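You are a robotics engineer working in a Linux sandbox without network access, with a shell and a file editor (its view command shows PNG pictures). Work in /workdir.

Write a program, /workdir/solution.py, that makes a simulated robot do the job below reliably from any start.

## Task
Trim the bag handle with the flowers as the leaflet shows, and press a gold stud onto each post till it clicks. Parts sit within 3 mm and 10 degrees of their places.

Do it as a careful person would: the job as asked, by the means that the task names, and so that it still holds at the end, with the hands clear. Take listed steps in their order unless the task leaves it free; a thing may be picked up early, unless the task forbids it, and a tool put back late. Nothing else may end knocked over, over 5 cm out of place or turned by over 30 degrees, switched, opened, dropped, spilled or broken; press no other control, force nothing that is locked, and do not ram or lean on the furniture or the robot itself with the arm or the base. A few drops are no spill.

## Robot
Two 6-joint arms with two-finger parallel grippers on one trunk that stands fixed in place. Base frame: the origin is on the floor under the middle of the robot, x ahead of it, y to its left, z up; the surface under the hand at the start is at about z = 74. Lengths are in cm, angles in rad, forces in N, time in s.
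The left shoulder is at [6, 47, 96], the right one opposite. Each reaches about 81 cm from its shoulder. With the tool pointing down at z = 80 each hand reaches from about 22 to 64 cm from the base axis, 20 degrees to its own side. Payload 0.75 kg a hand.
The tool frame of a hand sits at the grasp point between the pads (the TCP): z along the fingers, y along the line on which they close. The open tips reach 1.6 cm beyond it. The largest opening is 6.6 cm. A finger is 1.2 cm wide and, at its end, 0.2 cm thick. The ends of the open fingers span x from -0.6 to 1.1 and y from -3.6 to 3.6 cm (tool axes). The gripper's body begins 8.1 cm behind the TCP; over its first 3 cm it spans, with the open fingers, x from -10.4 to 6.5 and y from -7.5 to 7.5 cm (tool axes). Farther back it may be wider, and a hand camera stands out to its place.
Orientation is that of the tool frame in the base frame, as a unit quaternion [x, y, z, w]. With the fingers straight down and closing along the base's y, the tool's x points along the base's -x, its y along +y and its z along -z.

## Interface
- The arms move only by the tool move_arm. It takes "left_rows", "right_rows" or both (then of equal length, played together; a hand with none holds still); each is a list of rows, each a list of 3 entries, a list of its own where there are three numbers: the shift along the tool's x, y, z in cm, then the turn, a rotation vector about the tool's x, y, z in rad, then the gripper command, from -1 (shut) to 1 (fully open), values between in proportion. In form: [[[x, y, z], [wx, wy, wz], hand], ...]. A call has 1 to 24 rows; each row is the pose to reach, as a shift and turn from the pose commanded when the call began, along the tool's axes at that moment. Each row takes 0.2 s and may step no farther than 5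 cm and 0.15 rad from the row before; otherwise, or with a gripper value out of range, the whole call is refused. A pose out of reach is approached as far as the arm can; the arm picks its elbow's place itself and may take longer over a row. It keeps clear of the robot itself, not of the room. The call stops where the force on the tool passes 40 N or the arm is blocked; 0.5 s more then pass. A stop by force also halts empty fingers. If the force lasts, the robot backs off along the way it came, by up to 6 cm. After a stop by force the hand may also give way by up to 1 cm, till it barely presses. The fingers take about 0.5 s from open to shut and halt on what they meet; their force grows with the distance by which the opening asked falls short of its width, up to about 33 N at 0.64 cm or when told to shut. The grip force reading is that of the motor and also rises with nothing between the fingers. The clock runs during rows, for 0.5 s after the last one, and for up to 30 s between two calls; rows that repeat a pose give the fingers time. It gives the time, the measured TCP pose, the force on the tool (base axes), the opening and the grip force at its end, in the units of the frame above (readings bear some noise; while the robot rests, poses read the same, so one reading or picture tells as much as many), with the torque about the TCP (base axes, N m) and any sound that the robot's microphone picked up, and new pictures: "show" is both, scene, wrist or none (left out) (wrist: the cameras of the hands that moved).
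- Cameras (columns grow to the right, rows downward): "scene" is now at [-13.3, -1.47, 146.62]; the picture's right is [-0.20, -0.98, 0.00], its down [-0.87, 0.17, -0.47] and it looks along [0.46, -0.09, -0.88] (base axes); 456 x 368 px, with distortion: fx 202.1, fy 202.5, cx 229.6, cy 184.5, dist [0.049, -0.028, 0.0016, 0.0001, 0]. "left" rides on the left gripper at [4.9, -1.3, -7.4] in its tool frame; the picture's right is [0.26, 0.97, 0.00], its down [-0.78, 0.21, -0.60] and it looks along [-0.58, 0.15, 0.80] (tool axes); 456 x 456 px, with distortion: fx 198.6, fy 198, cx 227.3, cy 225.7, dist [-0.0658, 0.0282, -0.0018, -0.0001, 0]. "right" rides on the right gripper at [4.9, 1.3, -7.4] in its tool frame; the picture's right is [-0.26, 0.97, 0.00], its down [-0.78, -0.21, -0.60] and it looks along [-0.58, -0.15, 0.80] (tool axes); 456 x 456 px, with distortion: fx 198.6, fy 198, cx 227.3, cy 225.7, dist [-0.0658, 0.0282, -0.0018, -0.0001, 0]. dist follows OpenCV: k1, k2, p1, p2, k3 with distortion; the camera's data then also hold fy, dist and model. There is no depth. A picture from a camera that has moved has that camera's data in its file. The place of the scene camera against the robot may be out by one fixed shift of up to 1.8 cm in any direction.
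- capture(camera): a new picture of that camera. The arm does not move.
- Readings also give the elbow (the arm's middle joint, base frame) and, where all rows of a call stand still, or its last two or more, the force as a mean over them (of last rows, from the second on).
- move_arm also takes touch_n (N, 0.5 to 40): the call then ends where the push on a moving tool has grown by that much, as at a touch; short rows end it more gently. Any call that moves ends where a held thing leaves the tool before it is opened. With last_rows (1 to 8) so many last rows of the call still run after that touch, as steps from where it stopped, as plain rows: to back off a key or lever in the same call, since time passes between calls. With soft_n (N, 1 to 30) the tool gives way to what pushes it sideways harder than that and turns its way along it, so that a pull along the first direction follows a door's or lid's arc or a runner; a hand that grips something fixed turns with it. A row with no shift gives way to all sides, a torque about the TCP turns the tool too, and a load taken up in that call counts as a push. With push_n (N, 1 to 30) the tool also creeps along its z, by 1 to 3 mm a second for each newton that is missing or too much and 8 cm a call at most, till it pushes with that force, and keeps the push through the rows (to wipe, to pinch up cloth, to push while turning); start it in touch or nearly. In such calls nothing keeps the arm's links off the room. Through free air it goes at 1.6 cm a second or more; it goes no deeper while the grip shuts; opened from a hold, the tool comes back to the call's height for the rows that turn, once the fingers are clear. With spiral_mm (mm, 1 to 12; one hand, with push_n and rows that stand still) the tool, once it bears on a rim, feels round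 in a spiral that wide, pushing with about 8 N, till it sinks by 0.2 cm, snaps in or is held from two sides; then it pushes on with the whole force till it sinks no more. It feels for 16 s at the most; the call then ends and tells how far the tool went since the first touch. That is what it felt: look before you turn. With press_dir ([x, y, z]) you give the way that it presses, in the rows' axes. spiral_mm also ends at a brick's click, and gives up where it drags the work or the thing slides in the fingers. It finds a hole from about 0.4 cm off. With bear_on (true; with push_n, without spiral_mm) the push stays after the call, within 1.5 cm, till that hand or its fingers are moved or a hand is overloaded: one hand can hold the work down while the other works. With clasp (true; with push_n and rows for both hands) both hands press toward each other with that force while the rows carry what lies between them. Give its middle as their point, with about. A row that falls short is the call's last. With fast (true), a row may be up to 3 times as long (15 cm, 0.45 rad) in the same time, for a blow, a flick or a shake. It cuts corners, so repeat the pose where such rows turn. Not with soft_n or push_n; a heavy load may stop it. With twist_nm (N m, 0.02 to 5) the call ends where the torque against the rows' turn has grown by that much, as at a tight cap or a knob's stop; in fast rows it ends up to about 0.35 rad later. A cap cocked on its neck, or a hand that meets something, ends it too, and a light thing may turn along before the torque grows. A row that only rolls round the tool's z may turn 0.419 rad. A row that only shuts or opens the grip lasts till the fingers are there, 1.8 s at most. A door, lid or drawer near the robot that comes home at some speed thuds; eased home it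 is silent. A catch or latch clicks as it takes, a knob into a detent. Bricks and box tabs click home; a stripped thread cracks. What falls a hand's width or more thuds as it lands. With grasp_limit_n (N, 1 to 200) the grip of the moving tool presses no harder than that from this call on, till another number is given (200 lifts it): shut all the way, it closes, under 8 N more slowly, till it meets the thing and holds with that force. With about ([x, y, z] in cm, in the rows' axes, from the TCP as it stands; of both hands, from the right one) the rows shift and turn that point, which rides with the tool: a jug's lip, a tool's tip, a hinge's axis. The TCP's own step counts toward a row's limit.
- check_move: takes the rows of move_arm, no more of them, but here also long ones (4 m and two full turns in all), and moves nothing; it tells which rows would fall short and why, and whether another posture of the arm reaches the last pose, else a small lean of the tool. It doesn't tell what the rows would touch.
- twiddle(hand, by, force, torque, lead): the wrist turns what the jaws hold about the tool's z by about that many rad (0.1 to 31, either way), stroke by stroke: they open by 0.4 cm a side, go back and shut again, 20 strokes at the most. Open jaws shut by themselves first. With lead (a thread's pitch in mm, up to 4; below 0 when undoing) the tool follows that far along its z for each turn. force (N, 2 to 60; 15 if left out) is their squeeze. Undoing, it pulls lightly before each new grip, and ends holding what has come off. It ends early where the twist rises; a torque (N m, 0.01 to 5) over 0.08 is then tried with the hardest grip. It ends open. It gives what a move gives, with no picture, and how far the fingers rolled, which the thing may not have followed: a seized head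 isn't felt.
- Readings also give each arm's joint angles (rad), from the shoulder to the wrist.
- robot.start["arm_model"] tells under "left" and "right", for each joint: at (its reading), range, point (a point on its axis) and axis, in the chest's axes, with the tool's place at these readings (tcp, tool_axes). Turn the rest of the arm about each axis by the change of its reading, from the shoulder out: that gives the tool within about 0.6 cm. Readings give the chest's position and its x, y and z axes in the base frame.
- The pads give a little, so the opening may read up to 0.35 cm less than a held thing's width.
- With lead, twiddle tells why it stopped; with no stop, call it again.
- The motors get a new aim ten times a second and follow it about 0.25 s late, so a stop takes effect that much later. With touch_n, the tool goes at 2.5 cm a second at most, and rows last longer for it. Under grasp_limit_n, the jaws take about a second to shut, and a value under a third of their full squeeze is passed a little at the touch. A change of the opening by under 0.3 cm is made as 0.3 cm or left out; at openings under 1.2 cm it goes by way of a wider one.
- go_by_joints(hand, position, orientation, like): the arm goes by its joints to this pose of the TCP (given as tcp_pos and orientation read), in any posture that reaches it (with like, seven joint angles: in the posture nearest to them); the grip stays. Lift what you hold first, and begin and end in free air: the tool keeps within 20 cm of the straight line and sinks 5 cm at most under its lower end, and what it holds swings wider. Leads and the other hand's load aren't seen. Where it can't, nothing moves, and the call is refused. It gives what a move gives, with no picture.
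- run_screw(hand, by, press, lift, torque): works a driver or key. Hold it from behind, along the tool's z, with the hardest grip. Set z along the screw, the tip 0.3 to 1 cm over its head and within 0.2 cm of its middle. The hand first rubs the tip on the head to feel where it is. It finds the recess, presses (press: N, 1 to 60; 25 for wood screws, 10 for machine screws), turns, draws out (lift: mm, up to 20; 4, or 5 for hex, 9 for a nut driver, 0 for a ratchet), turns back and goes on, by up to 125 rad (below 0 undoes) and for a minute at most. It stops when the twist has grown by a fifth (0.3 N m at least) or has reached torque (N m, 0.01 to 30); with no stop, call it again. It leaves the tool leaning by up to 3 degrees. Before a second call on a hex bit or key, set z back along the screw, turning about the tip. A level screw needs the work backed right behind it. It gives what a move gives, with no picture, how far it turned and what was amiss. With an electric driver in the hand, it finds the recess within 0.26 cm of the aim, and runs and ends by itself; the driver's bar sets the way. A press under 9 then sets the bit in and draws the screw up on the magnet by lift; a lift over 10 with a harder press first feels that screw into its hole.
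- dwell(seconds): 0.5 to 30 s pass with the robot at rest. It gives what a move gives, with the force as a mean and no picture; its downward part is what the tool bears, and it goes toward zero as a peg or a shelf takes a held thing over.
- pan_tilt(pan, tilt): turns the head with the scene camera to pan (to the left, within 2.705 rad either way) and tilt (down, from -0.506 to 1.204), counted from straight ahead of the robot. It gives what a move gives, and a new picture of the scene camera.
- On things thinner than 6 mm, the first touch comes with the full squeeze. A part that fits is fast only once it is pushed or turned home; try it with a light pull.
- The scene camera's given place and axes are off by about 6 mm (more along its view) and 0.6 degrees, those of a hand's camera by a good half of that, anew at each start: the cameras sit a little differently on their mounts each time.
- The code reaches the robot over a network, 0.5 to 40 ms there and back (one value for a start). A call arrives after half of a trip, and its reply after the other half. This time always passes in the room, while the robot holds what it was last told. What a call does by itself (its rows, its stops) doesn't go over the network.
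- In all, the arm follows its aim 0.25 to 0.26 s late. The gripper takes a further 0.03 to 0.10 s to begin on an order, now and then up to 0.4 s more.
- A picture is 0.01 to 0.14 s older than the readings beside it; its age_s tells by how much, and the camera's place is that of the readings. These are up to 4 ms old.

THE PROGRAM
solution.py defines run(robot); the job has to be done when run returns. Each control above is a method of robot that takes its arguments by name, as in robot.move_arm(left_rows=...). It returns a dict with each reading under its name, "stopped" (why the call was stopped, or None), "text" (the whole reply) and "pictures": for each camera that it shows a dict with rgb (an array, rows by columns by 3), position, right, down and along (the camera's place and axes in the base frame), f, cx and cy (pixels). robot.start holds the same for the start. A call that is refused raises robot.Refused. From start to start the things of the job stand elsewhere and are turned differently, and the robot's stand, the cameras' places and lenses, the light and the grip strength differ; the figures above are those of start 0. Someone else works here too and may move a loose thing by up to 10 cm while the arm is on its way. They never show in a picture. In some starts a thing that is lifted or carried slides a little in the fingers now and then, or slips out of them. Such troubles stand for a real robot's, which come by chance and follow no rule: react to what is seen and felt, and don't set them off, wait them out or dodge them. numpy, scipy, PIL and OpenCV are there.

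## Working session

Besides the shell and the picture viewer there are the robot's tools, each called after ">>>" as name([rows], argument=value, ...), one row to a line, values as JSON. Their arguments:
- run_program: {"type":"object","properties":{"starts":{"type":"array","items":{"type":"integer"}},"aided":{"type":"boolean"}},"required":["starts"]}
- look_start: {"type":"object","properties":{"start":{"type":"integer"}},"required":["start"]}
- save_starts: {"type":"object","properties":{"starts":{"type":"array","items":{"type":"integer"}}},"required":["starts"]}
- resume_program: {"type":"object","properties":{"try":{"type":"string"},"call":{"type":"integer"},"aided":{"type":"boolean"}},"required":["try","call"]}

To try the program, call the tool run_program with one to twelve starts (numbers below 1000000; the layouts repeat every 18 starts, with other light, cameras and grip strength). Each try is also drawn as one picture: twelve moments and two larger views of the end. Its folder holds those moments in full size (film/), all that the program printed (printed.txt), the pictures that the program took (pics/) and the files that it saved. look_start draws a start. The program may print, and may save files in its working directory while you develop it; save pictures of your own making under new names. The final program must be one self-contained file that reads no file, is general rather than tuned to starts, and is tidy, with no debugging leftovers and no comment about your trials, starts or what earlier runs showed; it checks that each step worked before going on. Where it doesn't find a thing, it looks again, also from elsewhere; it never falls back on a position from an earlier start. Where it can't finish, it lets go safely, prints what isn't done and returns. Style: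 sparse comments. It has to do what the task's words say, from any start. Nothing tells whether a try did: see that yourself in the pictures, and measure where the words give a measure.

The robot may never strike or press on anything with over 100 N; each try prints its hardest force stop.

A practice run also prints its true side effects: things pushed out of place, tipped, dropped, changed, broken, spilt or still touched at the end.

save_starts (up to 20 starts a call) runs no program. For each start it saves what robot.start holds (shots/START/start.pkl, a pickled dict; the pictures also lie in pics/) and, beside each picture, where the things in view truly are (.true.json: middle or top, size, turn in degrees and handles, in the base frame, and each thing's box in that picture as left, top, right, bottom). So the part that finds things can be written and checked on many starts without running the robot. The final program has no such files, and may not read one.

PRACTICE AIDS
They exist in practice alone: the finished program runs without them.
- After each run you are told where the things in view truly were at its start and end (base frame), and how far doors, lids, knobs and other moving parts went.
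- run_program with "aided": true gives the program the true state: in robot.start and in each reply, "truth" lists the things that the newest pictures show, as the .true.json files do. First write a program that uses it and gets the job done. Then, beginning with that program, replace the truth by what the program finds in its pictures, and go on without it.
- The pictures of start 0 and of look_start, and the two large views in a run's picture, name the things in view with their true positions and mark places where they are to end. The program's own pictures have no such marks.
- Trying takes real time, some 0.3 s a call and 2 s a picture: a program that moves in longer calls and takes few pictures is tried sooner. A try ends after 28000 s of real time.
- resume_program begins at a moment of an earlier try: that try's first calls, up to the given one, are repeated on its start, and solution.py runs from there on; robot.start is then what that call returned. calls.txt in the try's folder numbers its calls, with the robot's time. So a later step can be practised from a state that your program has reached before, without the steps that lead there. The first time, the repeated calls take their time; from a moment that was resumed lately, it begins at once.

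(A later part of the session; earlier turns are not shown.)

```bash
cd /workdir && ls && wc -l src/*.py dev/*.py && cat mk.sh && cat src/a_geom.py src/b_view.py src/c_model.py
```

```text
__pycache__
base.py
cal1.py
cal2.py
cal3.py
cal4.py
cam.py
col.py
dev
fing.pkl
fing.py
fing2.py
fing3.py
kin.py
lay.pkl
lib.py
mk.sh
mont.py
pics
pics.py
plot.py
replay.py
runs
shots
solution.py
src
src_old
src_v2
start0
sub.py
t1.py
t2.py
t_det.py
t_det2.py
t_fing.py
t_fing2.py
t_fr.py
t_fr2.py
t_hand.py
t_held.py
t_inhand.py
t_lay.py
t_lay2.py
t_lead.py
t_open.py
t_plan.py
t_rect.py
t_sat.py
t_sum.py
t_trunk.py
tr.sh
up.py
v
   64 src/a_geom.py
  125 src/b_view.py
  208 src/c_model.py
  184 src/d_arm.py
  136 src/e_find.py
  104 src/f_plan.py
  444 src/g_job.py
   74 dev/exp1.py
   24 dev/exp2.py
   90 dev/exp3.py
   17 dev/exp4.py
   38 dev/grips.py
  125 dev/hooks.py
   22 dev/probe.py
   48 dev/spiral.py
 1703 total
#!/bin/bash
cd /workdir; cat src/*.py "$@" > solution.py; python3 -m py_compile solution.py
"""Trims the flower bag handle: five large flowers, five small flowers, five studs."""
import cv2
import numpy as np
from scipy.optimize import linear_sum_assignment
from scipy.spatial.transform import Rotation

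UP = np.array([0.0, 0.0, 1.0])


# ---------------------------------------------------------------- geometry

def rot(vector):
    return Rotation.from_rotvec(vector).as_matrix()


def rotvec(matrix):
    return Rotation.from_matrix(matrix).as_rotvec()


def frame(position=(0, 0, 0), axes=None):
    pose = np.eye(4)
    pose[:3, 3] = position
    if axes is not None:
        pose[:3, :3] = Rotation.from_matrix(axes).as_matrix()
    return pose


def level(position, yaw):
    return frame(position, rot(yaw * UP))


def inv(pose):
    back = np.eye(4)
    back[:3, :3] = pose[:3, :3].T
    back[:3, 3] = -pose[:3, :3].T @ pose[:3, 3]
    return back


def apply(pose, points):
    return np.asarray(points, float) @ pose[:3, :3].T + pose[:3, 3]


def twist(six):
    return frame(six[:3], rot(six[3:]))


def untwist(pose):
    return np.r_[pose[:3, 3], rotvec(pose[:3, :3])]


def yaw_of(pose):
    return np.arctan2(pose[1, 0] - pose[0, 1], pose[0, 0] + pose[1, 1])


def wrap(angle, period=2 * np.pi):
    return (angle + period / 2) % period - period / 2


def norm(vector):
    return np.linalg.norm(vector, axis=-1)


def ramp(x, zero, one):
    return np.clip((x - zero) / (one - zero), 0, 1)


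# ---------------------------------------------------------------- pictures

def table_colour(rgb):
    log = np.log(rgb + 4.0)
    red, blue = log[..., 0] - log[..., 1], log[..., 2] - log[..., 1]
    green = (red < -0.08) & (red > -0.5) & (blue < 0.04) & (blue > -0.35) & (rgb[..., 1] > 70)
    green &= rgb[..., 1] >= np.percentile(rgb[green, 1], 40)
    return np.median(rgb[green], axis=0)


class View:
    """A picture with its lens, its pose as read and colours balanced on the table top."""

    def __init__(self, picture, table):
        self.rgb = picture['rgb'].astype(np.float32)
        self.size = np.array(self.rgb.shape[1::-1])
        self.pose = frame(picture['position'], np.array([picture[k] for k in ('right', 'down', 'along')]).T)
        self.focal = np.array([picture['f'], picture.get('fy', picture['f'])], float)
        self.middle = np.array([picture['cx'], picture['cy']], float)
        self.dist = np.array(picture.get('dist', np.zeros(5)), float)
        self.white = np.log(table + 4.0) + (0.18, 0.0, 0.07)

    def project(self, points):
        xy = np.clip(points[..., :2] / np.maximum(points[..., 2:], 0.2), -2.5, 2.5)
        x, y = xy[..., 0], xy[..., 1]
        k1, k2, p1, p2, k3 = self.dist
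        r2 = x * x + y * y
        gain = 1 + np.minimum(r2, 3) * (k1 + np.minimum(r2, 3) * (k2 + np.minimum(r2, 3) * k3))
        bent = np.stack([x * gain + 2 * p1 * x * y + p2 * (r2 + 2 * x * x),
                         y * gain + 2 * p2 * x * y + p1 * (r2 + 2 * y * y)], -1)
        return bent * self.focal + self.middle

    def rays(self, pixels):
        pixels = np.asarray(pixels, float)
        rays = np.ones(pixels.shape[:-1] + (3,))
        rays[..., :2] = (pixels - self.middle) / self.focal
        for _ in range(8):
            rays[..., :2] += (pixels - self.project(rays)) / self.focal
        return rays

    def inside(self, pixels, margin=2):
        return np.all((pixels >= margin) & (pixels <= self.size - 1 - margin), axis=-1)

    def sample(self, pixels):
        grid = pixels.reshape(-1, pixels.shape[-2], 2).astype(np.float32)
        if not grid.size:
            return np.zeros(pixels.shape[:-1] + (3,), np.float32)
        return cv2.remap(self.rgb, grid, None, cv2.INTER_LINEAR).reshape(pixels.shape[:-1] + (3,))

    def tones(self, rgb):
        log = np.log(rgb + 4.0) - self.white
        return log[..., 0] - log[..., 1], log[..., 2] - log[..., 1], log[..., 1], log.max(-1)

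    def like(self, colour, rgb):
        """How much each colour sample looks like the named material, from 0 to 1."""
        red, blue, green, light = self.tones(rgb)
        lit = ramp(light, -1.5, -1.1)
        if colour == 'black':
            return ramp(light, -0.8, -1.2)
        if colour == 'pink':
            return lit * ramp(red, 0.15, 0.3) * ramp(blue - 0.2 * red, -0.05, 0.05) * ramp(red - blue, 0.0, 0.1)
        if colour == 'purple':
            return lit * ramp(red, 0.03, 0.15) * ramp(blue, 0.2, 0.35) * ramp(blue - red, 0.0, 0.1)
        if colour == 'blue':
            return lit * ramp(red, 0.0, -0.12) * ramp(blue, 0.1, 0.22)
        if colour == 'red':
            return lit * ramp(red, 0.45, 0.8) * ramp(blue + 0.3 * red, -0.1, 0.1) * ramp(blue - 0.22 * red, 0.05, -0.05)
        if colour == 'yellow':
            return lit * ramp(blue, -0.35, -0.6) * ramp(red + 0.33 * blue, 0.08, -0.03) * ramp(green, -0.9, -0.6)
        if colour == 'white':
            return ramp(light, -1.1, -0.7) * ramp(abs(red), 0.13, 0.06) * ramp(abs(blue), 0.14, 0.07)
        if colour == 'table':
            return lit * ramp(red, -0.04, -0.12) * ramp(abs(blue + 0.08), 0.25, 0.15)
        if colour == 'wood':
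            return lit * ramp(red, 0.0, 0.15) * ramp(blue, -0.2, -0.4)
        if colour == 'leather':
            return lit * ramp(red + 0.33 * blue, 0.18, 0.26) * ramp(blue + 0.2 * red, 0.0, -0.15)
        if colour == 'brass':
            return lit * ramp(red + 0.33 * blue, 0.28, 0.18) * ramp(blue, -0.3, -0.5)
        if colour == 'gold':
            return ramp(light, -1.8, -1.4) * ramp(red - 0.7 * blue, 0.02, 0.22) * ramp(red, 0.6, 0.45)
        raise ValueError(colour)

    def edges(self, pixels, normals, reach, inner, outer=None):
        """Looks along each normal for the step out of a material; gives its offset and a weight."""
        step, wing = 0.5, 5
        count = int(reach / step) + wing + 3
        offsets = step * np.arange(-count, count + 1)
        places = pixels[:, None] + offsets[:, None] * normals[:, None]
        rgb = self.sample(places)
        share = self.like(inner, rgb) - (self.like(outer, rgb) if outer else 0)
        total = np.cumsum(share, axis=1)
        at = np.arange(wing + 3, len(offsets) - wing - 3)
        drop = (total[:, at - 1] - total[:, at - wing - 1] - total[:, at + wing] + total[:, at]) / wing
        drop /= 2 if outer else 1
        rows = np.arange(len(pixels))
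        best = np.argmax(drop * (1 - 0.3 * (offsets[at] / reach) ** 2), axis=1)
        weight = ramp(drop[rows, best], 0.3, 0.7)
        best = at[best]
        near = best[:, None] + np.arange(-3, 4)
        slope = norm(rgb[rows[:, None], near + 1] - rgb[rows[:, None], near - 1])
        best = near[rows, np.argmax(slope * np.array([0.7, 0.85, 1, 1, 1, 0.85, 0.7]), axis=1)]
        strip = rgb[rows[:, None], best[:, None] + np.arange(-4, 5)]
        before, after = strip[:, :2].mean(1), strip[:, -2:].mean(1)
        contrast = norm(before - after)
        mix = np.einsum('nkc,nc->nk', strip - after[:, None], before - after) / (contrast[:, None] ** 2 + 1e-6)
        found = offsets[best] + step * (np.clip(mix[:, 1:-1], -0.2, 1.2).sum(1) - 3.5)
        weight *= ramp(contrast, 6, 25) * self.inside(pixels + found[:, None] * normals, 4)
        if inner != 'black':
            weight *= 1 - ramp(self.tones(after)[3], -1.1, -1.5)
        return found, weight


def outline(view, pose, parts, directions=24):
    """Points and outward picture normals on the silhouette of a body made of convex parts."""
    angles = 2 * np.pi * np.arange(directions) / directions
    normals = np.stack([np.cos(angles), np.sin(angles)], 1)
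    reach = view.project(apply(pose, parts)) @ normals.T
    points = np.take_along_axis(parts, reach.argmax(1)[..., None], 1).reshape(-1, 3)
    normals = np.tile(normals, (len(parts), 1))
    probe = (view.project(apply(pose, points)) + 1.5 * normals) @ normals[:directions].T
    free = ~np.all(probe[:, None] < reach.max(1)[None], axis=2).any(1)
    return points[free], normals[free]


# ---------------------------------------------------------------- shapes

def ring(radius, height, count=24):
    turn = np.linspace(0, 2 * np.pi, count, endpoint=False)
    return np.stack([radius * np.cos(turn), radius * np.sin(turn), 0 * turn + height], 1)


def flower_shape(petals, middle, length, width, egg, slope, height, thick, cup, hub):
    x, y, _ = ring(1, 0, 32).T
    rim = np.stack([length * x, width * y * (1 + egg * x), cup * y * y], 1)
    petal = np.vstack([rim + thick / 2 * UP, rim - thick / 2 * UP]) @ rot([0, -slope, 0]).T + (middle, 0, height)
    parts = [petal @ rot(2 * np.pi * k / petals * UP).T for k in range(petals)]
    return np.array(parts + [np.vstack([ring(hub, 0, 32), ring(hub, 0.25, 32)])])


# Things have their origin in the middle of their foot; a flower's x runs along a petal.
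PETALS = {'large': 6, 'small': 5}
SHAPES = {
    'large': flower_shape(6, 1.667, 0.85, 0.927, 0.18, 0.298, 0.40, 0.153, 0.0, 0.95),
    'small': flower_shape(5, 1.26, 0.512, 0.565, 0.15, 0.438, 0.32, 0.125, 0.0, 0.95),
    'stud': np.vstack([ring(0.75, 0)] + [ring(0.75 * np.cos(a), 0.95 + 0.45 * np.sin(a))
                                         for a in np.linspace(0, 1.5, 7)])[None],
}

# The handle's origin is the foot of the middle post; its x runs from the ring to the red tab.
POST_PITCH, POST_HEIGHT = 5.6, 1.4
STITCH_ROW, STITCH_PITCH, STITCH_MIDDLE, STITCH_HALF = 1.40, 0.5, 0.0, 28
JIG_END, JIG_SIDE, JIG_TOP, JIG_FOOT = 20.45, 3.77, -0.51, -1.32


# Outlines of the open fingertips in the tool frame, with y toward the camera's side.
OPEN, TIP_X, TIP_Z = 6.6, (-0.06, 0.96), 1.6
FINGERS = np.array([[(1.80, 4.70, -2.11), (0.96, 3.3, 1.6), (-0.06, 3.3, 1.6), (-0.55, 3.39, -0.58)],
                    [(1.71, -4.17, -1.51), (0.96, -3.3, 1.6), (-0.06, -3.3, 1.6), (-0.55, -3.34, -0.52)]])


def post_pose(index):
    return frame(((index - 2) * POST_PITCH, 0, 0))


# ---------------------------------------------------------------- fitting shapes to a picture

NUDGE = 1e-4
NUDGES = [twist(NUDGE * e) for e in np.eye(6)]


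class Piece:
    """Something that is seen as part of a fit, with some play about its expected pose."""

    def __init__(self, measure, guess=None, play=(1e-4,) * 6):
        self.measure = measure
        self.pose = self.guess = np.eye(4) if guess is None else guess
        self.play = np.array(play, float)
        self.hits = self.share = 0


class Fit:
    """The pose of a group of pieces, from distances along picture normals."""

    def __init__(self, view, guess, sigma, pieces, reaches):
        self.view, self.pieces = view, pieces
        self.pose = self.guess = inv(view.pose) @ guess
        self.prior = 1 / np.concatenate([sigma] + [p.play for p in pieces]) ** 2
        for reach in reaches:
            self.refine(reach)
        self.place = view.pose @ self.pose
        self.hits = sum(piece.hits for piece in pieces)

    def pixels(self, pose, points):
        return self.view.project(apply(pose, points))

    def refine(self, reach):
        data, slopes = [], []
        for k, piece in enumerate(self.pieces):
            whole = self.pose @ piece.pose
            points, normals, found, weight = piece.measure(self.view, whole, reach)
            start = self.pixels(whole, points)
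            moved = [self.pose @ n @ piece.pose for n in NUDGES] + [whole @ n for n in NUDGES]
            block = np.stack([np.sum((self.pixels(m, points) - start) * normals, 1) / NUDGE for m in moved], 1)
            slope = np.zeros((len(points), len(self.prior)))
            slope[:, :6], slope[:, 6 * k + 6:6 * k + 12] = block[:, :6], block[:, 6:]
            slopes.append(slope)
            data.append((points, normals, np.sum(start * normals, 1) + found, weight * self.view.inside(start)))
        slopes, weights = np.vstack(slopes), np.concatenate([d[3] for d in data])
        spread = max(reach / 2.5, 0.6)
        for _ in range(4):
            misses = [target - np.sum(self.pixels(self.pose @ p.pose, points) * normals, 1)
                      for p, (points, normals, target, _) in zip(self.pieces, data)]
            miss = np.concatenate(misses)
            trust = weights / (1 + (miss / spread) ** 2) ** 2 / max(spread, 1.0) ** 2
            away = np.concatenate([untwist(inv(b.guess) @ b.pose) for b in [self] + self.pieces])
            info = slopes.T @ (slopes * trust[:, None]) + np.diag(self.prior)
            step = np.linalg.solve(info, slopes.T @ (trust * miss) - self.prior * away).reshape(-1, 6)
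            for body, six in zip([self] + self.pieces, step):
                body.pose = body.pose @ twist(six)
        self.sigma = np.sqrt(np.diag(np.linalg.inv(info))[:6])
        for piece, left, d in zip(self.pieces, misses, data):
            piece.hits = int(np.sum((d[3] > 0.15) & (abs(left) < 1.0)))
            piece.share = piece.hits / max(len(left), 1)


def silhouette(parts, inner, outer=None, directions=24):
    def measure(view, pose, reach):
        points, normals = outline(view, pose, parts, directions)
        return (points, normals) + view.edges(view.project(apply(pose, points)), normals, reach, inner, outer)
    return measure


def crosswise(view, pose, points, along):
    """Unit picture normals of lines that run through the points."""
    tangent = view.project(apply(pose, points + 0.01 * along)) - view.project(apply(pose, points))
    return np.stack([tangent[:, 1], -tangent[:, 0]], 1) / (norm(tangent)[:, None] + 1e-9)


def jig_edges(view, pose, reach):
    eye = inv(pose)[:3, 3]
    corners = np.array([(-1, -1, 0), (1, -1, 0), (1, 1, 0), (-1, 1, 0)]) * (JIG_END, JIG_SIDE, 0)
    points, normals = [], []
    for a, b in zip(corners, np.roll(corners, -1, 0)):
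        along = (b - a) / norm(b - a)
        out = np.cross(along, UP)
        line = a + np.arange(0.5, norm(b - a), 0.7)[:, None] * along
        line += UP * (JIG_FOOT if (eye - a) @ out > 0 else JIG_TOP)
        normal = crosswise(view, pose, line, along)
        inward = view.project(apply(pose, line * (0.99, 0.95, 1) + 0.1 * UP * (line[0, 2] < JIG_TOP))) - view.project(apply(pose, line))
        points.append(line)
        normals.append(normal * -np.sign(np.sum(inward * normal, 1))[:, None])
    points, normals = np.vstack(points), np.vstack(normals)
    found, weight = view.edges(view.project(apply(pose, points)), normals, reach, 'wood', 'table')
    return points, normals, found, 0.3 * weight * (apply(pose, points)[:, 2] > 1)


def stitches(view, pose, reach):
    """The two rows of white stitches: their offset across the strap and, close to the fit, along it."""
    x_axis, y_axis = np.eye(3)[:2]
    centres = np.array([(STITCH_MIDDLE + k * STITCH_PITCH, side * STITCH_ROW, 0)
                        for side in (-1, 1) for k in range(-STITCH_HALF, STITCH_HALF + 1)])
    centres = centres[(apply(pose, centres)[:, 2] > 1) & view.inside(view.project(apply(pose, centres)), 8)]
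    start = view.project(apply(pose, centres))
    across, along = crosswise(view, pose, centres, x_axis), crosswise(view, pose, centres, y_axis)
    inward = view.project(apply(pose, centres * (1, 0.9, 1))) - start
    scale = np.sum(inward * across, 1) / (0.1 * STITCH_ROW)
    across, scale = across * np.sign(scale)[:, None], abs(scale) + 1e-6
    inward = inward / (0.1 * STITCH_ROW * scale[:, None])
    period = (view.project(apply(pose, centres + 0.01 * x_axis)) - start) * (STITCH_PITCH / 0.01)

    wing = np.clip(np.round(0.2 * scale / 0.5), 4, 10).astype(int)
    count = int(2 * min(reach, 8))
    offsets = 0.5 * np.arange(-count - 14, count + 15)
    phase = np.arange(-8, 8) / 8 + 1 / 16
    taper = np.cos(np.pi * phase / 2) ** 2
    rgb = view.sample((start[:, None, None] + offsets[:, None, None] * inward[:, None, None]
                       + phase[:, None] * period[:, None, None]).reshape(len(centres), len(offsets) * 16, 2))
    rgb = rgb.reshape(len(centres), len(offsets), 16, 3)
    pale = rgb[..., 2] + 0.5 * rgb[..., 1]
    profile = pale @ taper / taper.sum()
    leather = view.like('leather', rgb) @ taper / taper.sum()
    rows, at = np.arange(len(centres))[:, None], np.arange(14, len(offsets) - 14)
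    inner, outer = at + wing[:, None], at - wing[:, None]
    ridge = (profile[:, at] - np.maximum(profile[rows, inner], profile[rows, outer])) / (profile[rows, inner] + 20)
    ridge *= ramp(leather[rows, inner + 2], 0.6, 0.9)
    best = at[np.argmax(ridge, axis=1)][:, None]
    weight = ramp(ridge.max(1, initial=0), 0.1, 0.4)
    near = best + np.arange(-3, 4)
    mass = np.maximum(profile[rows, near] - np.maximum(profile[rows, near[:, :1]], profile[rows, near[:, -1:]]), 0) + 1e-6
    shift = np.sum(mass * offsets[near], 1) / mass.sum(1)

    line = pale[rows, near[:, 2:5]].mean(1)
    wave = (line - (line @ taper / taper.sum())[:, None]) @ (taper * np.exp(2j * np.pi * phase)) / taper.sum()
    slide = np.angle(wave) / (2 * np.pi) * np.sum(period * along, 1)
    crisp = ramp(abs(wave) / (line.mean(1) + 20), 0.04, 0.12) * ramp(norm(period), 3, 5) * (reach < 3)
    return (np.vstack([centres, centres]), np.vstack([across, along]), np.r_[shift, slide],
            2 * np.r_[weight, weight * crisp])


def finger_edges(view, pose, reach):
    points, normals = [], []
    for corners in FINGERS * (1, np.sign(inv(pose)[1, 3]), 1):
        middle = view.project(apply(pose, corners.mean(0)))
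        for a, b in zip(corners, corners[1:]):
            along = (b - a) / norm(b - a)
            line = a + np.arange(0.2, norm(b - a) - 0.15, 0.15)[:, None] * along
            normal = crosswise(view, pose, line, along)
            points.append(line)
            normals.append(normal * np.sign((view.project(apply(pose, line)) - middle) @ normal[0])[:, None])
    points, normals = np.vstack(points), np.vstack(normals)
    return (points, normals) + view.edges(view.project(apply(pose, points)), normals, reach, 'black')


def bare_post(view, pose, reach):
    """Where along the strap a post stands, from its yellow against the leather."""
    x_axis = np.eye(3)[0]
    points = np.array([0.45, 0.6, 0.75, 0.9, 1.05])[:, None] * UP
    start = view.project(apply(pose, points))
    sideways = view.project(apply(pose, points + 0.01 * x_axis)) - start
    normals = crosswise(view, pose, points, UP)
    scale = np.sum(sideways * normals, 1) / 0.01
    offsets = 0.05 * np.arange(-46, 47)
    rgb = view.sample(view.project(apply(pose, points[:, None] + offsets[:, None] * x_axis)))
    shine = cv2.blur(view.like('brass', rgb).astype(np.float32), (7, 1))
    leather = cv2.blur(view.like('leather', rgb).astype(np.float32), (7, 1))
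    score = shine[:, 12:-12] * np.minimum(leather[:, :-24], leather[:, 24:])
    score *= abs(offsets[12:-12] * scale[:, None]) < reach + 4
    near = abs(np.arange(score.shape[1]) - score.argmax(1)[:, None]) <= 6
    shift = (score * near) @ offsets[12:-12] / (np.sum(score * near, 1) + 1e-6)
    return points, normals, shift * scale, ramp(score.max(1), 0.15, 0.5) * (1 if reach > 2 else 0.2)
```

```bash
cd /workdir && cat src/d_arm.py src/e_find.py
```

```text
# ---------------------------------------------------------------- arms

JOINTS = [0, 1, 3, 4, 5, 6]
STIFFNESS = 100 * np.array([300, 300, 300, 150, 150, 150.0])
FLANGE = np.array([[0, 0, 1], [0, 1, 0], [-1, 0, 0.0]])
TOOL_DOWN = frame(axes=np.diag([-1.0, 1.0, -1.0]))
CRUISE = 81.5


class Snag(Exception):
    """A step went wrong and may be tried again."""


class Trouble(Exception):
    """The job cannot go on."""


def leaning(tilt):
    """A tool that points down, leans toward +x by the tilt and closes along y."""
    return frame(axes=rot([0, -tilt, 0])) @ TOOL_DOWN


def raised(pose, height):
    return frame(height * UP) @ pose


def blend(start, goal, share):
    spin = rotvec(start[:3, :3].T @ goal[:3, :3])
    return frame(start[:3, 3] + share * (goal - start)[:3, 3], start[:3, :3] @ rot(share * spin))


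class Arm:
    def __init__(self, robot, side):
        self.robot, self.side = robot, side
        model = robot.start['arm_model'][side]
        points = np.array(model['point'])[JOINTS]
        chest = frame(robot.start['chest position'], np.array(robot.start['chest axes']).T)
        self.base = chest @ frame(points[1])
        self.links = norm(np.diff([points[1], points[2], points[4], model['tcp']], axis=0))
        self.outward = np.sign(points[1, 1])
        self.signs = np.array([-self.outward, 1, 1, -self.outward, 1, -self.outward])
        self.grip, self.trim = 1.0, np.zeros(6)
        self.clicked = False
        self.note(robot.start)
        offset = (self.angles - np.array(model['at'])[JOINTS]) * (0, 1, 1, 0, 1, 0)
        self.limits = np.array(model['range'])[JOINTS].T + offset
        self.lead = np.mean(self.slack(self.pose), axis=0)
        self.table = table_colour(robot.start['pictures'][side]['rgb'].astype(float))
        self.mount = np.eye(4)
        view = self.view()
        fingers = Piece(finger_edges)
        fit = Fit(view, self.pose, [0.35, 0.3, 0.45] + [0.005] * 3, [fingers], [24, 16, 10, 6, 4, 3, 2, 2])
        self.mount = inv(view.pose) @ self.pose @ inv(fit.pose)

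    def forward(self, angles):
        upper = Rotation.from_euler('ZY', angles[:2]).as_matrix()
        fore = upper @ rot([0, angles[2], 0])
        hand = fore @ Rotation.from_euler('XYX', angles[3:]).as_matrix()
        return self.base @ frame(self.links @ [upper[:, 0], fore[:, 0], hand[:, 0]], hand @ FLANGE)

    def postures(self, poses):
        """Joint angles for an array of tool poses; the elbow is straight where they are out of reach."""
        upper, fore, hand = self.links
        local = inv(self.base) @ poses
        wrist = local[:, :3, 3] - hand * local[:, :3, 2]
        bend = np.arccos(np.clip((norm(wrist) ** 2 - upper ** 2 - fore ** 2) / (2 * upper * fore), -1, 1))
        pan = np.arctan2(wrist[:, 1], wrist[:, 0])
        dip = -np.arcsin(wrist[:, 2] / norm(wrist)) - np.arctan2(fore * np.sin(bend), upper + fore * np.cos(bend))
        forearm = Rotation.from_euler('ZY', np.stack([pan, dip + bend], 1))
        turns = (forearm.inv() * Rotation.from_matrix(local[:, :3, :3] @ FLANGE.T)).as_euler('XYX')
        return np.column_stack([pan, dip, bend, turns])

    def solve(self, pose, near):
        angles = self.postures(pose[None])[0]
        if near[4] < 0 if abs(near[4]) > 0.2 else abs(wrap(angles[3] - near[3])) > np.pi / 2:
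            angles[3:] = wrap(angles[3:] * (1, -1, 1) + (np.pi, 0, np.pi))
        return angles

    def note(self, reply):
        self.reply = reply
        self.pose = frame(reply[self.side + '_tcp_pos'], Rotation.from_quat(reply[self.side + '_orientation']).as_matrix())
        self.clicked |= any(sound in reply.get('text', '').partition('heard')[2] for sound in ('snap', 'click'))
        self.opening = reply[self.side + '_opening']
        self.angles = self.solve(self.pose, np.array(reply[self.side + '_joint angles'])[JOINTS] * self.signs)

    def view(self):
        picture = (self.reply.get('pictures') or {}).get(self.side)
        if picture is None:
            picture = self.robot.capture(camera=self.side)['pictures'][self.side]
        view = View(picture, self.table)
        view.pose = view.pose @ self.mount
        return view

    def send(self, commands, grip=None, **options):
        """Plays commanded joint angles as rows."""
        self.grip = self.grip if grip is None else grip
        origin = inv(self.forward(self.angles + self.lead))
        rows = [untwist(origin @ self.forward(command)).tolist() for command in commands]
        rows = [[row[:3], row[3:], float(self.grip)] for row in rows]
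        try:
            self.note(self.robot.move_arm(**{self.side + '_rows': rows}, **options))
        except self.robot.Refused as refusal:
            self.resync()
            raise Snag(str(refusal))
        self.lead = commands[-1] - self.angles
        if self.reply['stopped'] or 'out of reach' in self.reply['text']:
            self.resync()
            raise Snag('the %s arm was stopped' % self.side)

    def slack(self, pose):
        """The least and the most by which the commands lead the joints, from weight and friction."""
        lever = norm((pose - self.base)[:2, 3])
        sag = np.array([0, 8 - 0.52 * lever, -6.5, 0, 0, 0]) / 1000 + self.trim
        stick = np.array([2.7, 0.28 * lever - 3, 5, 2.5, 3, 1]) / 1000
        return sag - stick, sag + stick

    def route(self, start, goal, shift):
        """Poses along a straight line that turn the way the joints would."""
        first, last = self.postures(np.array([start, goal]))
        axes = Rotation.from_matrix([self.forward(angles)[:3, :3] for angles in np.linspace(first, last, 13)])
        turn = 12 * (axes[:-1].inv() * axes[1:]).magnitude().max()
        count = int(max(norm((goal - start)[:3, 3]) / shift, turn / 0.09)) + 1
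        return [frame(start[:3, 3] + share * (goal - start)[:3, 3], self.forward(first + share * (last - first))[:3, :3])
                for share in np.arange(1, count) / count] + [goal]

    def reaches(self, pose):
        angles = self.postures(pose[None])[0]
        return angles[2] > 0.12 and np.all(angles > self.limits[0]) and np.all(angles < self.limits[1])

    def move(self, *goals, opening=None, shift=2.5, free=True, **options):
        """Goes along straight lines through the goals, easing out and leading each joint by its slack."""
        poses = [self.pose]
        for goal in goals:
            if not self.reaches(goal):
                raise Snag('a pose is out of reach')
            poses += self.route(poses[-1], goal, shift)
        poses[-1:] = [blend(poses[-2], poses[-1], share) for share in (0.55, 0.85, 0.97, 1.0)]
        angles, lead, commands = self.angles, self.lead, []
        for pose in poses[1:]:
            after = self.solve(pose, angles)
            lead = np.clip(lead + np.clip(10 * (after - angles), -0.025, 0.025), *self.slack(pose))
            angles = after
            commands.append(angles + lead)
        grip = None if opening is None else 2 * opening / OPEN - 1
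        while commands:
            now, commands = commands[:24], commands[24:]
            self.send(now, grip, **({**options, 'show': 'none'} if commands else options))
        if free and norm((self.pose - poses[-1])[:3, 3]) < 0.8:
            self.trim = np.clip(self.trim + 0.4 * (angles - self.angles), -0.02, 0.02)

    def resync(self):
        """Makes the commanded pose a known one again."""
        command = self.angles + np.mean(self.slack(self.pose), axis=0)
        goal = self.forward(command)
        try:
            self.note(self.robot.go_by_joints(hand=self.side, position=goal[:3, 3].tolist(),
                                              orientation=Rotation.from_matrix(goal[:3, :3]).as_quat().tolist(),
                                              like=list(self.reply[self.side + '_joint angles'])))
            self.lead = command - self.angles
        except self.robot.Refused:
            self.lead = np.zeros(6)

    def fingers(self, opening, **options):
        self.send([self.angles + self.lead] * 3, 2 * opening / OPEN - 1, **options)

    def rise(self, height=CRUISE, **options):
        if self.pose[2, 3] < height - 0.5:
            self.move(raised(self.pose, height - self.pose[2, 3]), shift=1.2, free=False, **options)

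    def park(self):
        rest = frame((30, 38 * self.outward, 104)) @ TOOL_DOWN
        if norm((self.pose - rest)[:3, 3]) > 3:
            self.rise()
            self.move(rest, opening=OPEN)

    def press(self, contact, force):
        """Goes to a pose, pushes straight down there with the force and eases off."""
        angles = self.solve(contact, self.angles)
        slopes = [(self.forward(angles + NUDGE * e) - contact)[2, 3] / NUDGE for e in np.eye(6)]
        loaded = -force * np.array(slopes) / STIFFNESS
        start, rest = self.angles + self.lead, angles + self.lead
        self.send([(start + rest) / 2, rest] + [rest + share * loaded for share in (0.25, 0.55, 0.85, 1, 1, 0.6, 0.2, 0)])


# ---------------------------------------------------------------- finding things

TABLE, PEG, STRAP = 74.0, 75.4, 75.35
SEAT = {'large': 0.0, 'small': 0.3, 'stud': 0.8}
RADIUS = {'large': 2.5, 'small': 1.75, 'stud': 0.75}
HEIGHT = {'large': 0.8, 'small': 0.65, 'stud': 1.4}
CELL = 0.2
GRID = np.stack(np.meshgrid(np.arange(15, 85, CELL), np.arange(-55, 65, CELL), [0.0], indexing='ij'), -1)[:, :, 0]


def on_plane(view, pixels, height):
    rays = view.rays(pixels) @ view.pose[:3, :3].T
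    return view.pose[:3, 3] + rays * ((height - view.pose[2, 3]) / np.minimum(rays[..., 2], -1e-3))[..., None]


def seen_at(view, points):
    return view.project(apply(inv(view.pose), points))


def from_above(view, height):
    """The picture laid onto a level plane; black where it doesn't show that plane."""
    points = apply(inv(view.pose), GRID + height * UP)
    return view.sample(view.project(points)) * (points[..., 2:] > 0.45 * norm(points)[..., None])


def disc(outer, inner=-1.0):
    span = CELL * np.arange(-int(outer / CELL), int(outer / CELL) + 1)
    radius = np.hypot(span, span[:, None])
    mask = (radius <= outer) & (radius > inner)
    return (mask / mask.sum()).astype(np.float32)


def around(values, kernel):
    return cv2.filter2D(values.astype(np.float32), -1, kernel)


def peaks(score, least, apart):
    score, found = score.copy(), []
    while score.max() > least and len(found) < 12:
        at = np.unravel_index(score.argmax(), score.shape)
        found.append((float(score[at]), GRID[at]))
        score[norm(GRID - GRID[at]) < apart] = 0
    return found


def find_handle(view):
    """The handle's pose from the long brown jig and the red tab at one end of it."""
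    rgb = from_above(view, STRAP - 0.5)
    red, blue, _, light = view.tones(rgb)
    for vivid in (1.0, 0.8, 0.65, 1.2, 0.5):
        brown = ((red > 0.22 * vivid) & (red - blue > 0.6 * vivid) & (light > -1.6)).astype(np.uint8)
        brown = cv2.morphologyEx(cv2.morphologyEx(brown, cv2.MORPH_CLOSE, np.ones((7, 7))), cv2.MORPH_OPEN, np.ones((23, 23)))
        count, labels = cv2.connectedComponents(brown)
        for k in range(1, count):
            corners = cv2.boxPoints(cv2.minAreaRect(GRID[labels == k][:, :2].astype(np.float32)))
            width, length = sorted(np.diff(corners[:3], axis=0), key=norm)
            if abs(norm(length) - 2 * JIG_END) < 4 and abs(norm(width) - 2 * JIG_SIDE) < 4:
                poses = [level(np.r_[corners.mean(0), STRAP], np.arctan2(*way[::-1])) for way in (length, -length)]
                tab = np.linspace((15.5, 0, 0), (18, 0, 0), 10)
                return max(poses, key=lambda pose: view.tones(view.sample(seen_at(view, apply(pose, tab))))[0].mean())
    return None


def find_back(view, handle):
    """For each column of the grid, the x at which the free table ends behind the jig."""
    taken = view.like('table', from_above(view, TABLE)) < 0.3
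    jig = apply(inv(handle), GRID)
    taken &= (GRID[..., 0] > handle[0, 3]) & ((abs(jig[..., 0]) > JIG_END + 1.5) | (abs(jig[..., 1]) > JIG_SIDE + 0.8))
    taken = cv2.morphologyEx(taken.astype(np.uint8), cv2.MORPH_OPEN, np.ones((25, 15)))
    return np.where(taken.any(0), GRID[taken.argmax(0), 0, 0], GRID[-1, 0, 0])


def find_spots(view):
    """Clear places on the table, those with most room first."""
    clear = cv2.medianBlur((view.like('table', from_above(view, TABLE)) > 0.5).astype(np.uint8), 3)
    room = CELL * cv2.distanceTransform(np.pad(clear, 1), cv2.DIST_L2, 5)[1:-1, 1:-1]
    score = np.minimum(room, 6.5) - norm(GRID - (40, 0, 0)) / 12
    return [p + TABLE * UP for _, p in peaks(score * (room > 3.5), 0.5, 5)]


def is_clear(view, spot, part):
    """Whether the table is bare round a spot, as far as the fingers and the part they hold let it be seen."""
    pixels = seen_at(view, spot + np.vstack([ring(r, 0.5, 36) for r in np.arange(0.4, RADIUS[part.kind] + 1.5, 0.4)]))
    hull = cv2.convexHull(seen_at(view, apply(part.pose, SHAPES[part.kind].reshape(-1, 3))).astype(np.float32))
    shown = view.inside(pixels) & [cv2.pointPolygonTest(hull, tuple(pixel), True) < -6 for pixel in pixels]
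    rgb = view.sample(pixels)
    return np.sum(shown & (view.like('table', rgb) < 0.2) & (view.like('black', rgb) < 0.1)) < 5


def find_flowers(view, kind, colour):
    """Scores and places of patches of the colour that are as large as the flower."""
    like = view.like(colour, from_above(view, PEG + 0.45))
    radius = RADIUS[kind]
    score = around(like, disc(0.8 * radius)) - around(like, disc(radius + 1.0, radius + 0.3))
    return [(s, p + PEG * UP) for s, p in peaks(score, 0.25, 3)]


def find_studs(view, handle):
    """Scores and places of small golden spots on the table."""
    rgb = from_above(view, TABLE + 0.7)
    red, blue, _, light = view.tones(rgb)
    jig = apply(inv(handle), GRID)
    gold = ramp(red - blue, 0.0, 0.55) * ramp(blue, -0.1, -0.3) * ramp(red, 0.6, 0.4) * ramp(light, -1.8, -1.3)
    gold *= (abs(jig[..., 0]) > JIG_END) | (abs(jig[..., 1]) > JIG_SIDE)
    table = around(view.like('table', rgb), disc(1.9, 1.2))
    score = (around(gold, disc(0.6)) - around(gold, disc(1.9, 1.2))) * ramp(table, 0.3, 0.6)
    return [(s, p + TABLE * UP) for s, p in peaks(score, 0.15, 2)]


def petal_turn(view, kind, colour, pose):
    """The turn about its own axis at which a flower at this pose has a petal."""
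    rims = np.array([ring(share * RADIUS[kind], 0.65 * share, 120) for share in (0.7, 0.8, 0.9, 1.0)])
    like = view.like(colour, view.sample(seen_at(view, apply(pose, rims)))).sum(0)
    return np.angle(like @ np.exp(2j * np.pi * PETALS[kind] * np.arange(120) / 120)) / PETALS[kind]


def fit_part(view, kind, colour, guess, sigma, reaches=(8, 6, 4, 3, 2, 2)):
    piece = Piece(silhouette(SHAPES[kind], colour, directions=48 if kind == 'stud' else 24))
    fit = Fit(view, guess, sigma, [piece], reaches)
    fit.share = piece.share
    return fit


def fit_handle(view, guess, index, stacks, sigma, reaches):
    """Fits jig, stitches, posts and the flowers on them; the guess and the result are the foot of one post."""
    back = inv(post_pose(index))
    pieces = [Piece(jig_edges, back, (0.1, 0.1, 0.02, 0.002, 0.001, 0.004)), Piece(stitches, back)]
    for k, stack in enumerate(stacks):
        if not stack:
            pieces.append(Piece(bare_post, back @ post_pose(k)))
        for kind, colour in stack[:2]:
            pieces.append(Piece(silhouette(SHAPES[kind], colour), raised(back @ post_pose(k), SEAT[kind]),
                                (0.04, 0.04, 0.04, 0.03, 0.03, 0.08)))
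    return Fit(view, guess, sigma, pieces, reaches)
```

```bash
cd /workdir && cat src/f_plan.py
```

```text
# ---------------------------------------------------------------- choosing arm and grip

PAD = np.array([(1.45, 0, -0.55), (0.96, 0, 1.6), (-0.06, 0, 1.6), (-0.55, 0, -0.55)])
BODY = np.array([(x, y, -8.1) for x, half in ((-10.4, 4), (-3, 7.5), (3, 7.5), (6.5, 3)) for y in (-half, 0, half)])
LEAFLET_LEAN = 0.45
TRUNK_X = 24.6
PRESS_RESERVE = 0.03
TILTS = (-0.45, -0.3, -0.15, 0.0, 0.1, 0.2, 0.3, 0.4, 0.5, 0.56, 0.62, 0.68, 0.74, 0.8, 0.86)

# Per kind: the fingertips' height over the foot, the height gripped, the width held and the opening to come with.
GRIPS = {'large': (0.15, 0.55, 4.52, 6.0), 'small': (0.1, 0.5, 3.18, 4.7), 'stud': (0.35, 0.5, 1.36, 3.0)}
# Where the fingers sit firmly: in two notches of a large flower, on two petals of a small one.
HOLDS = {'large': [np.eye(4)], 'small': [frame((0.42, 0, 0)), level((0.42, 0, 0), np.pi)], 'stud': [np.eye(4)]}


def holding(tilt, low, high):
    """The tool with its lowest tip at one height and the middle of its pads over the origin at another."""
    pad = apply(leaning(tilt), PAD)
    pad[:, 2] += low - pad[:, 2].min()
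    cuts = [a[0] + (b[0] - a[0]) * (high - a[2]) / (b[2] - a[2])
            for a, b in zip(pad, pad[1:]) if (a[2] - high) * (b[2] - high) < 0]
    return frame((-np.mean(cuts), 0, pad[0, 2] - apply(leaning(tilt), PAD)[0, 2])) @ leaning(tilt)


def turns_of(count):
    return np.array([level((0, 0, 0), 2 * np.pi * k / count) for k in range(count)])


def riding(poses, points):
    return np.einsum('nij,kj->nki', poses[:, :3, :3], points) + poses[:, None, :3, 3]


def worst(terms):
    """A soft maximum."""
    return np.sum(np.maximum(terms, 0) ** 6, 0) ** (1 / 6)


class Room:
    """What the hands have to keep clear of."""

    def __init__(self, handle, back):
        self.handle, self.back = handle, back

    def strain(self, arm, poses, reserve=0.0):
        """How awkward each tool pose is; from 1 on it is not to be used."""
        joints = []
        for lift in (0, 5):
            angles = arm.postures(raised(poses, lift))
            spare = np.minimum(angles - arm.limits[0], arm.limits[1] - angles).min(1) - reserve
            joints.append([(0.9 - angles[:, 2]) / 0.65, (0.25 - spare) / 0.25, abs(angles[:, 3]) / 1.7,
                           (0.75 - angles[:, 4]) / 0.5, abs(angles[:, 5]) / 2.3])
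        body = riding(poses, BODY)
        foot = np.interp(body[..., 1], GRID[0, :, 1], self.back)
        leaflet = foot + LEAFLET_LEAN * (body[..., 2] - TABLE) - body[..., 0]
        trunk = riding(poses, [(0, 0, -8)])[:, 0]
        trunk = trunk[:, 0] + 0.3 * np.maximum(trunk[:, 2] - 88, 0) - TRUNK_X
        terms = np.array([*np.max(joints, axis=0), (5 - leaflet.min(1)) / 3.5, (5 - trunk) / 4.3, (TABLE + 5 - body[..., 2].min(1)) / 4])
        return worst(terms) + 3 * np.maximum(terms.max(0) - 1, 0)

    def gaps(self, points, others):
        jig = apply(inv(self.handle), points)
        gaps = [np.max(np.dstack([abs(jig[..., 0]) - JIG_END, abs(jig[..., 1]) - JIG_SIDE, jig[..., 2] - JIG_TOP]), axis=2)]
        gaps += [np.maximum(norm((points - part.pose[:3, 3])[..., :2]) - RADIUS[part.kind],
                            points[..., 2] - part.pose[2, 3] - HEIGHT[part.kind]) for part in others]
        return np.min(gaps, axis=(0, 2))

    def crowding(self, poses, opening, others):
        """How near the open fingertips and the gripper's body come to the jig or to other parts; from 0.9 on they touch."""
        tips = [(x, side * (opening / 2 + y), z) for side in (-1, 1)
                for x, y, z in ((-0.06, 0.1, 1.6), (0.96, 0.1, 1.6), (-0.3, 0.4, 0.5), (1.2, 0.4, 0.5))]
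        gaps = np.minimum(self.gaps(riding(poses, tips), others) / 0.5, self.gaps(riding(poses, BODY), others) / 1.2)
        return 0.9 - np.maximum(gaps, 0) + 0.15 * np.maximum(-gaps, 0)


class Grip:
    """An arm, a tool pose in the part's frame, and the pose that the part is to get by it."""

    def __init__(self, strain, arm, tool, goal):
        self.strain, self.arm, self.tool, self.goal = strain, arm, tool, goal
        self.part = self.seat = None


def best_grip(room, arm, kind, start, goal, others=(), any_turn=False, failed=()):
    """The easiest way for a hand to take a part from one pose to another, unlike the grips that failed."""
    low, high, _, opening = GRIPS[kind]
    best = None
    turns = turns_of(PETALS.get(kind, 24))
    ends = turns_of(24) if any_turn else turns
    for place in HOLDS[kind]:
        for tilt in TILTS:
            hold = place @ holding(tilt, low, high)
            tools = start @ turns @ hold
            take = worst([room.strain(arm, tools), room.crowding(tools, opening, others)])
            take += sum(0.25 * ramp(abs(tools[:, :3, 1] @ tool[:3, 1]), 0.9, 0.97) for tool in failed)
            put = room.strain(arm, goal @ ends @ hold, PRESS_RESERVE * (kind == 'stud' and not any_turn))
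            if any_turn:
                put = worst([put, room.crowding(goal @ ends @ hold, opening, others)])
            strain = worst([take.min(), put.min()]) + 0.1 * abs(tilt - 0.3)
            if best is None or strain < best.strain:
                turn = turns[take.argmin()]
                best = Grip(strain, arm, turn @ hold, goal @ ends[put.argmin()] @ inv(turn))
    return best
```

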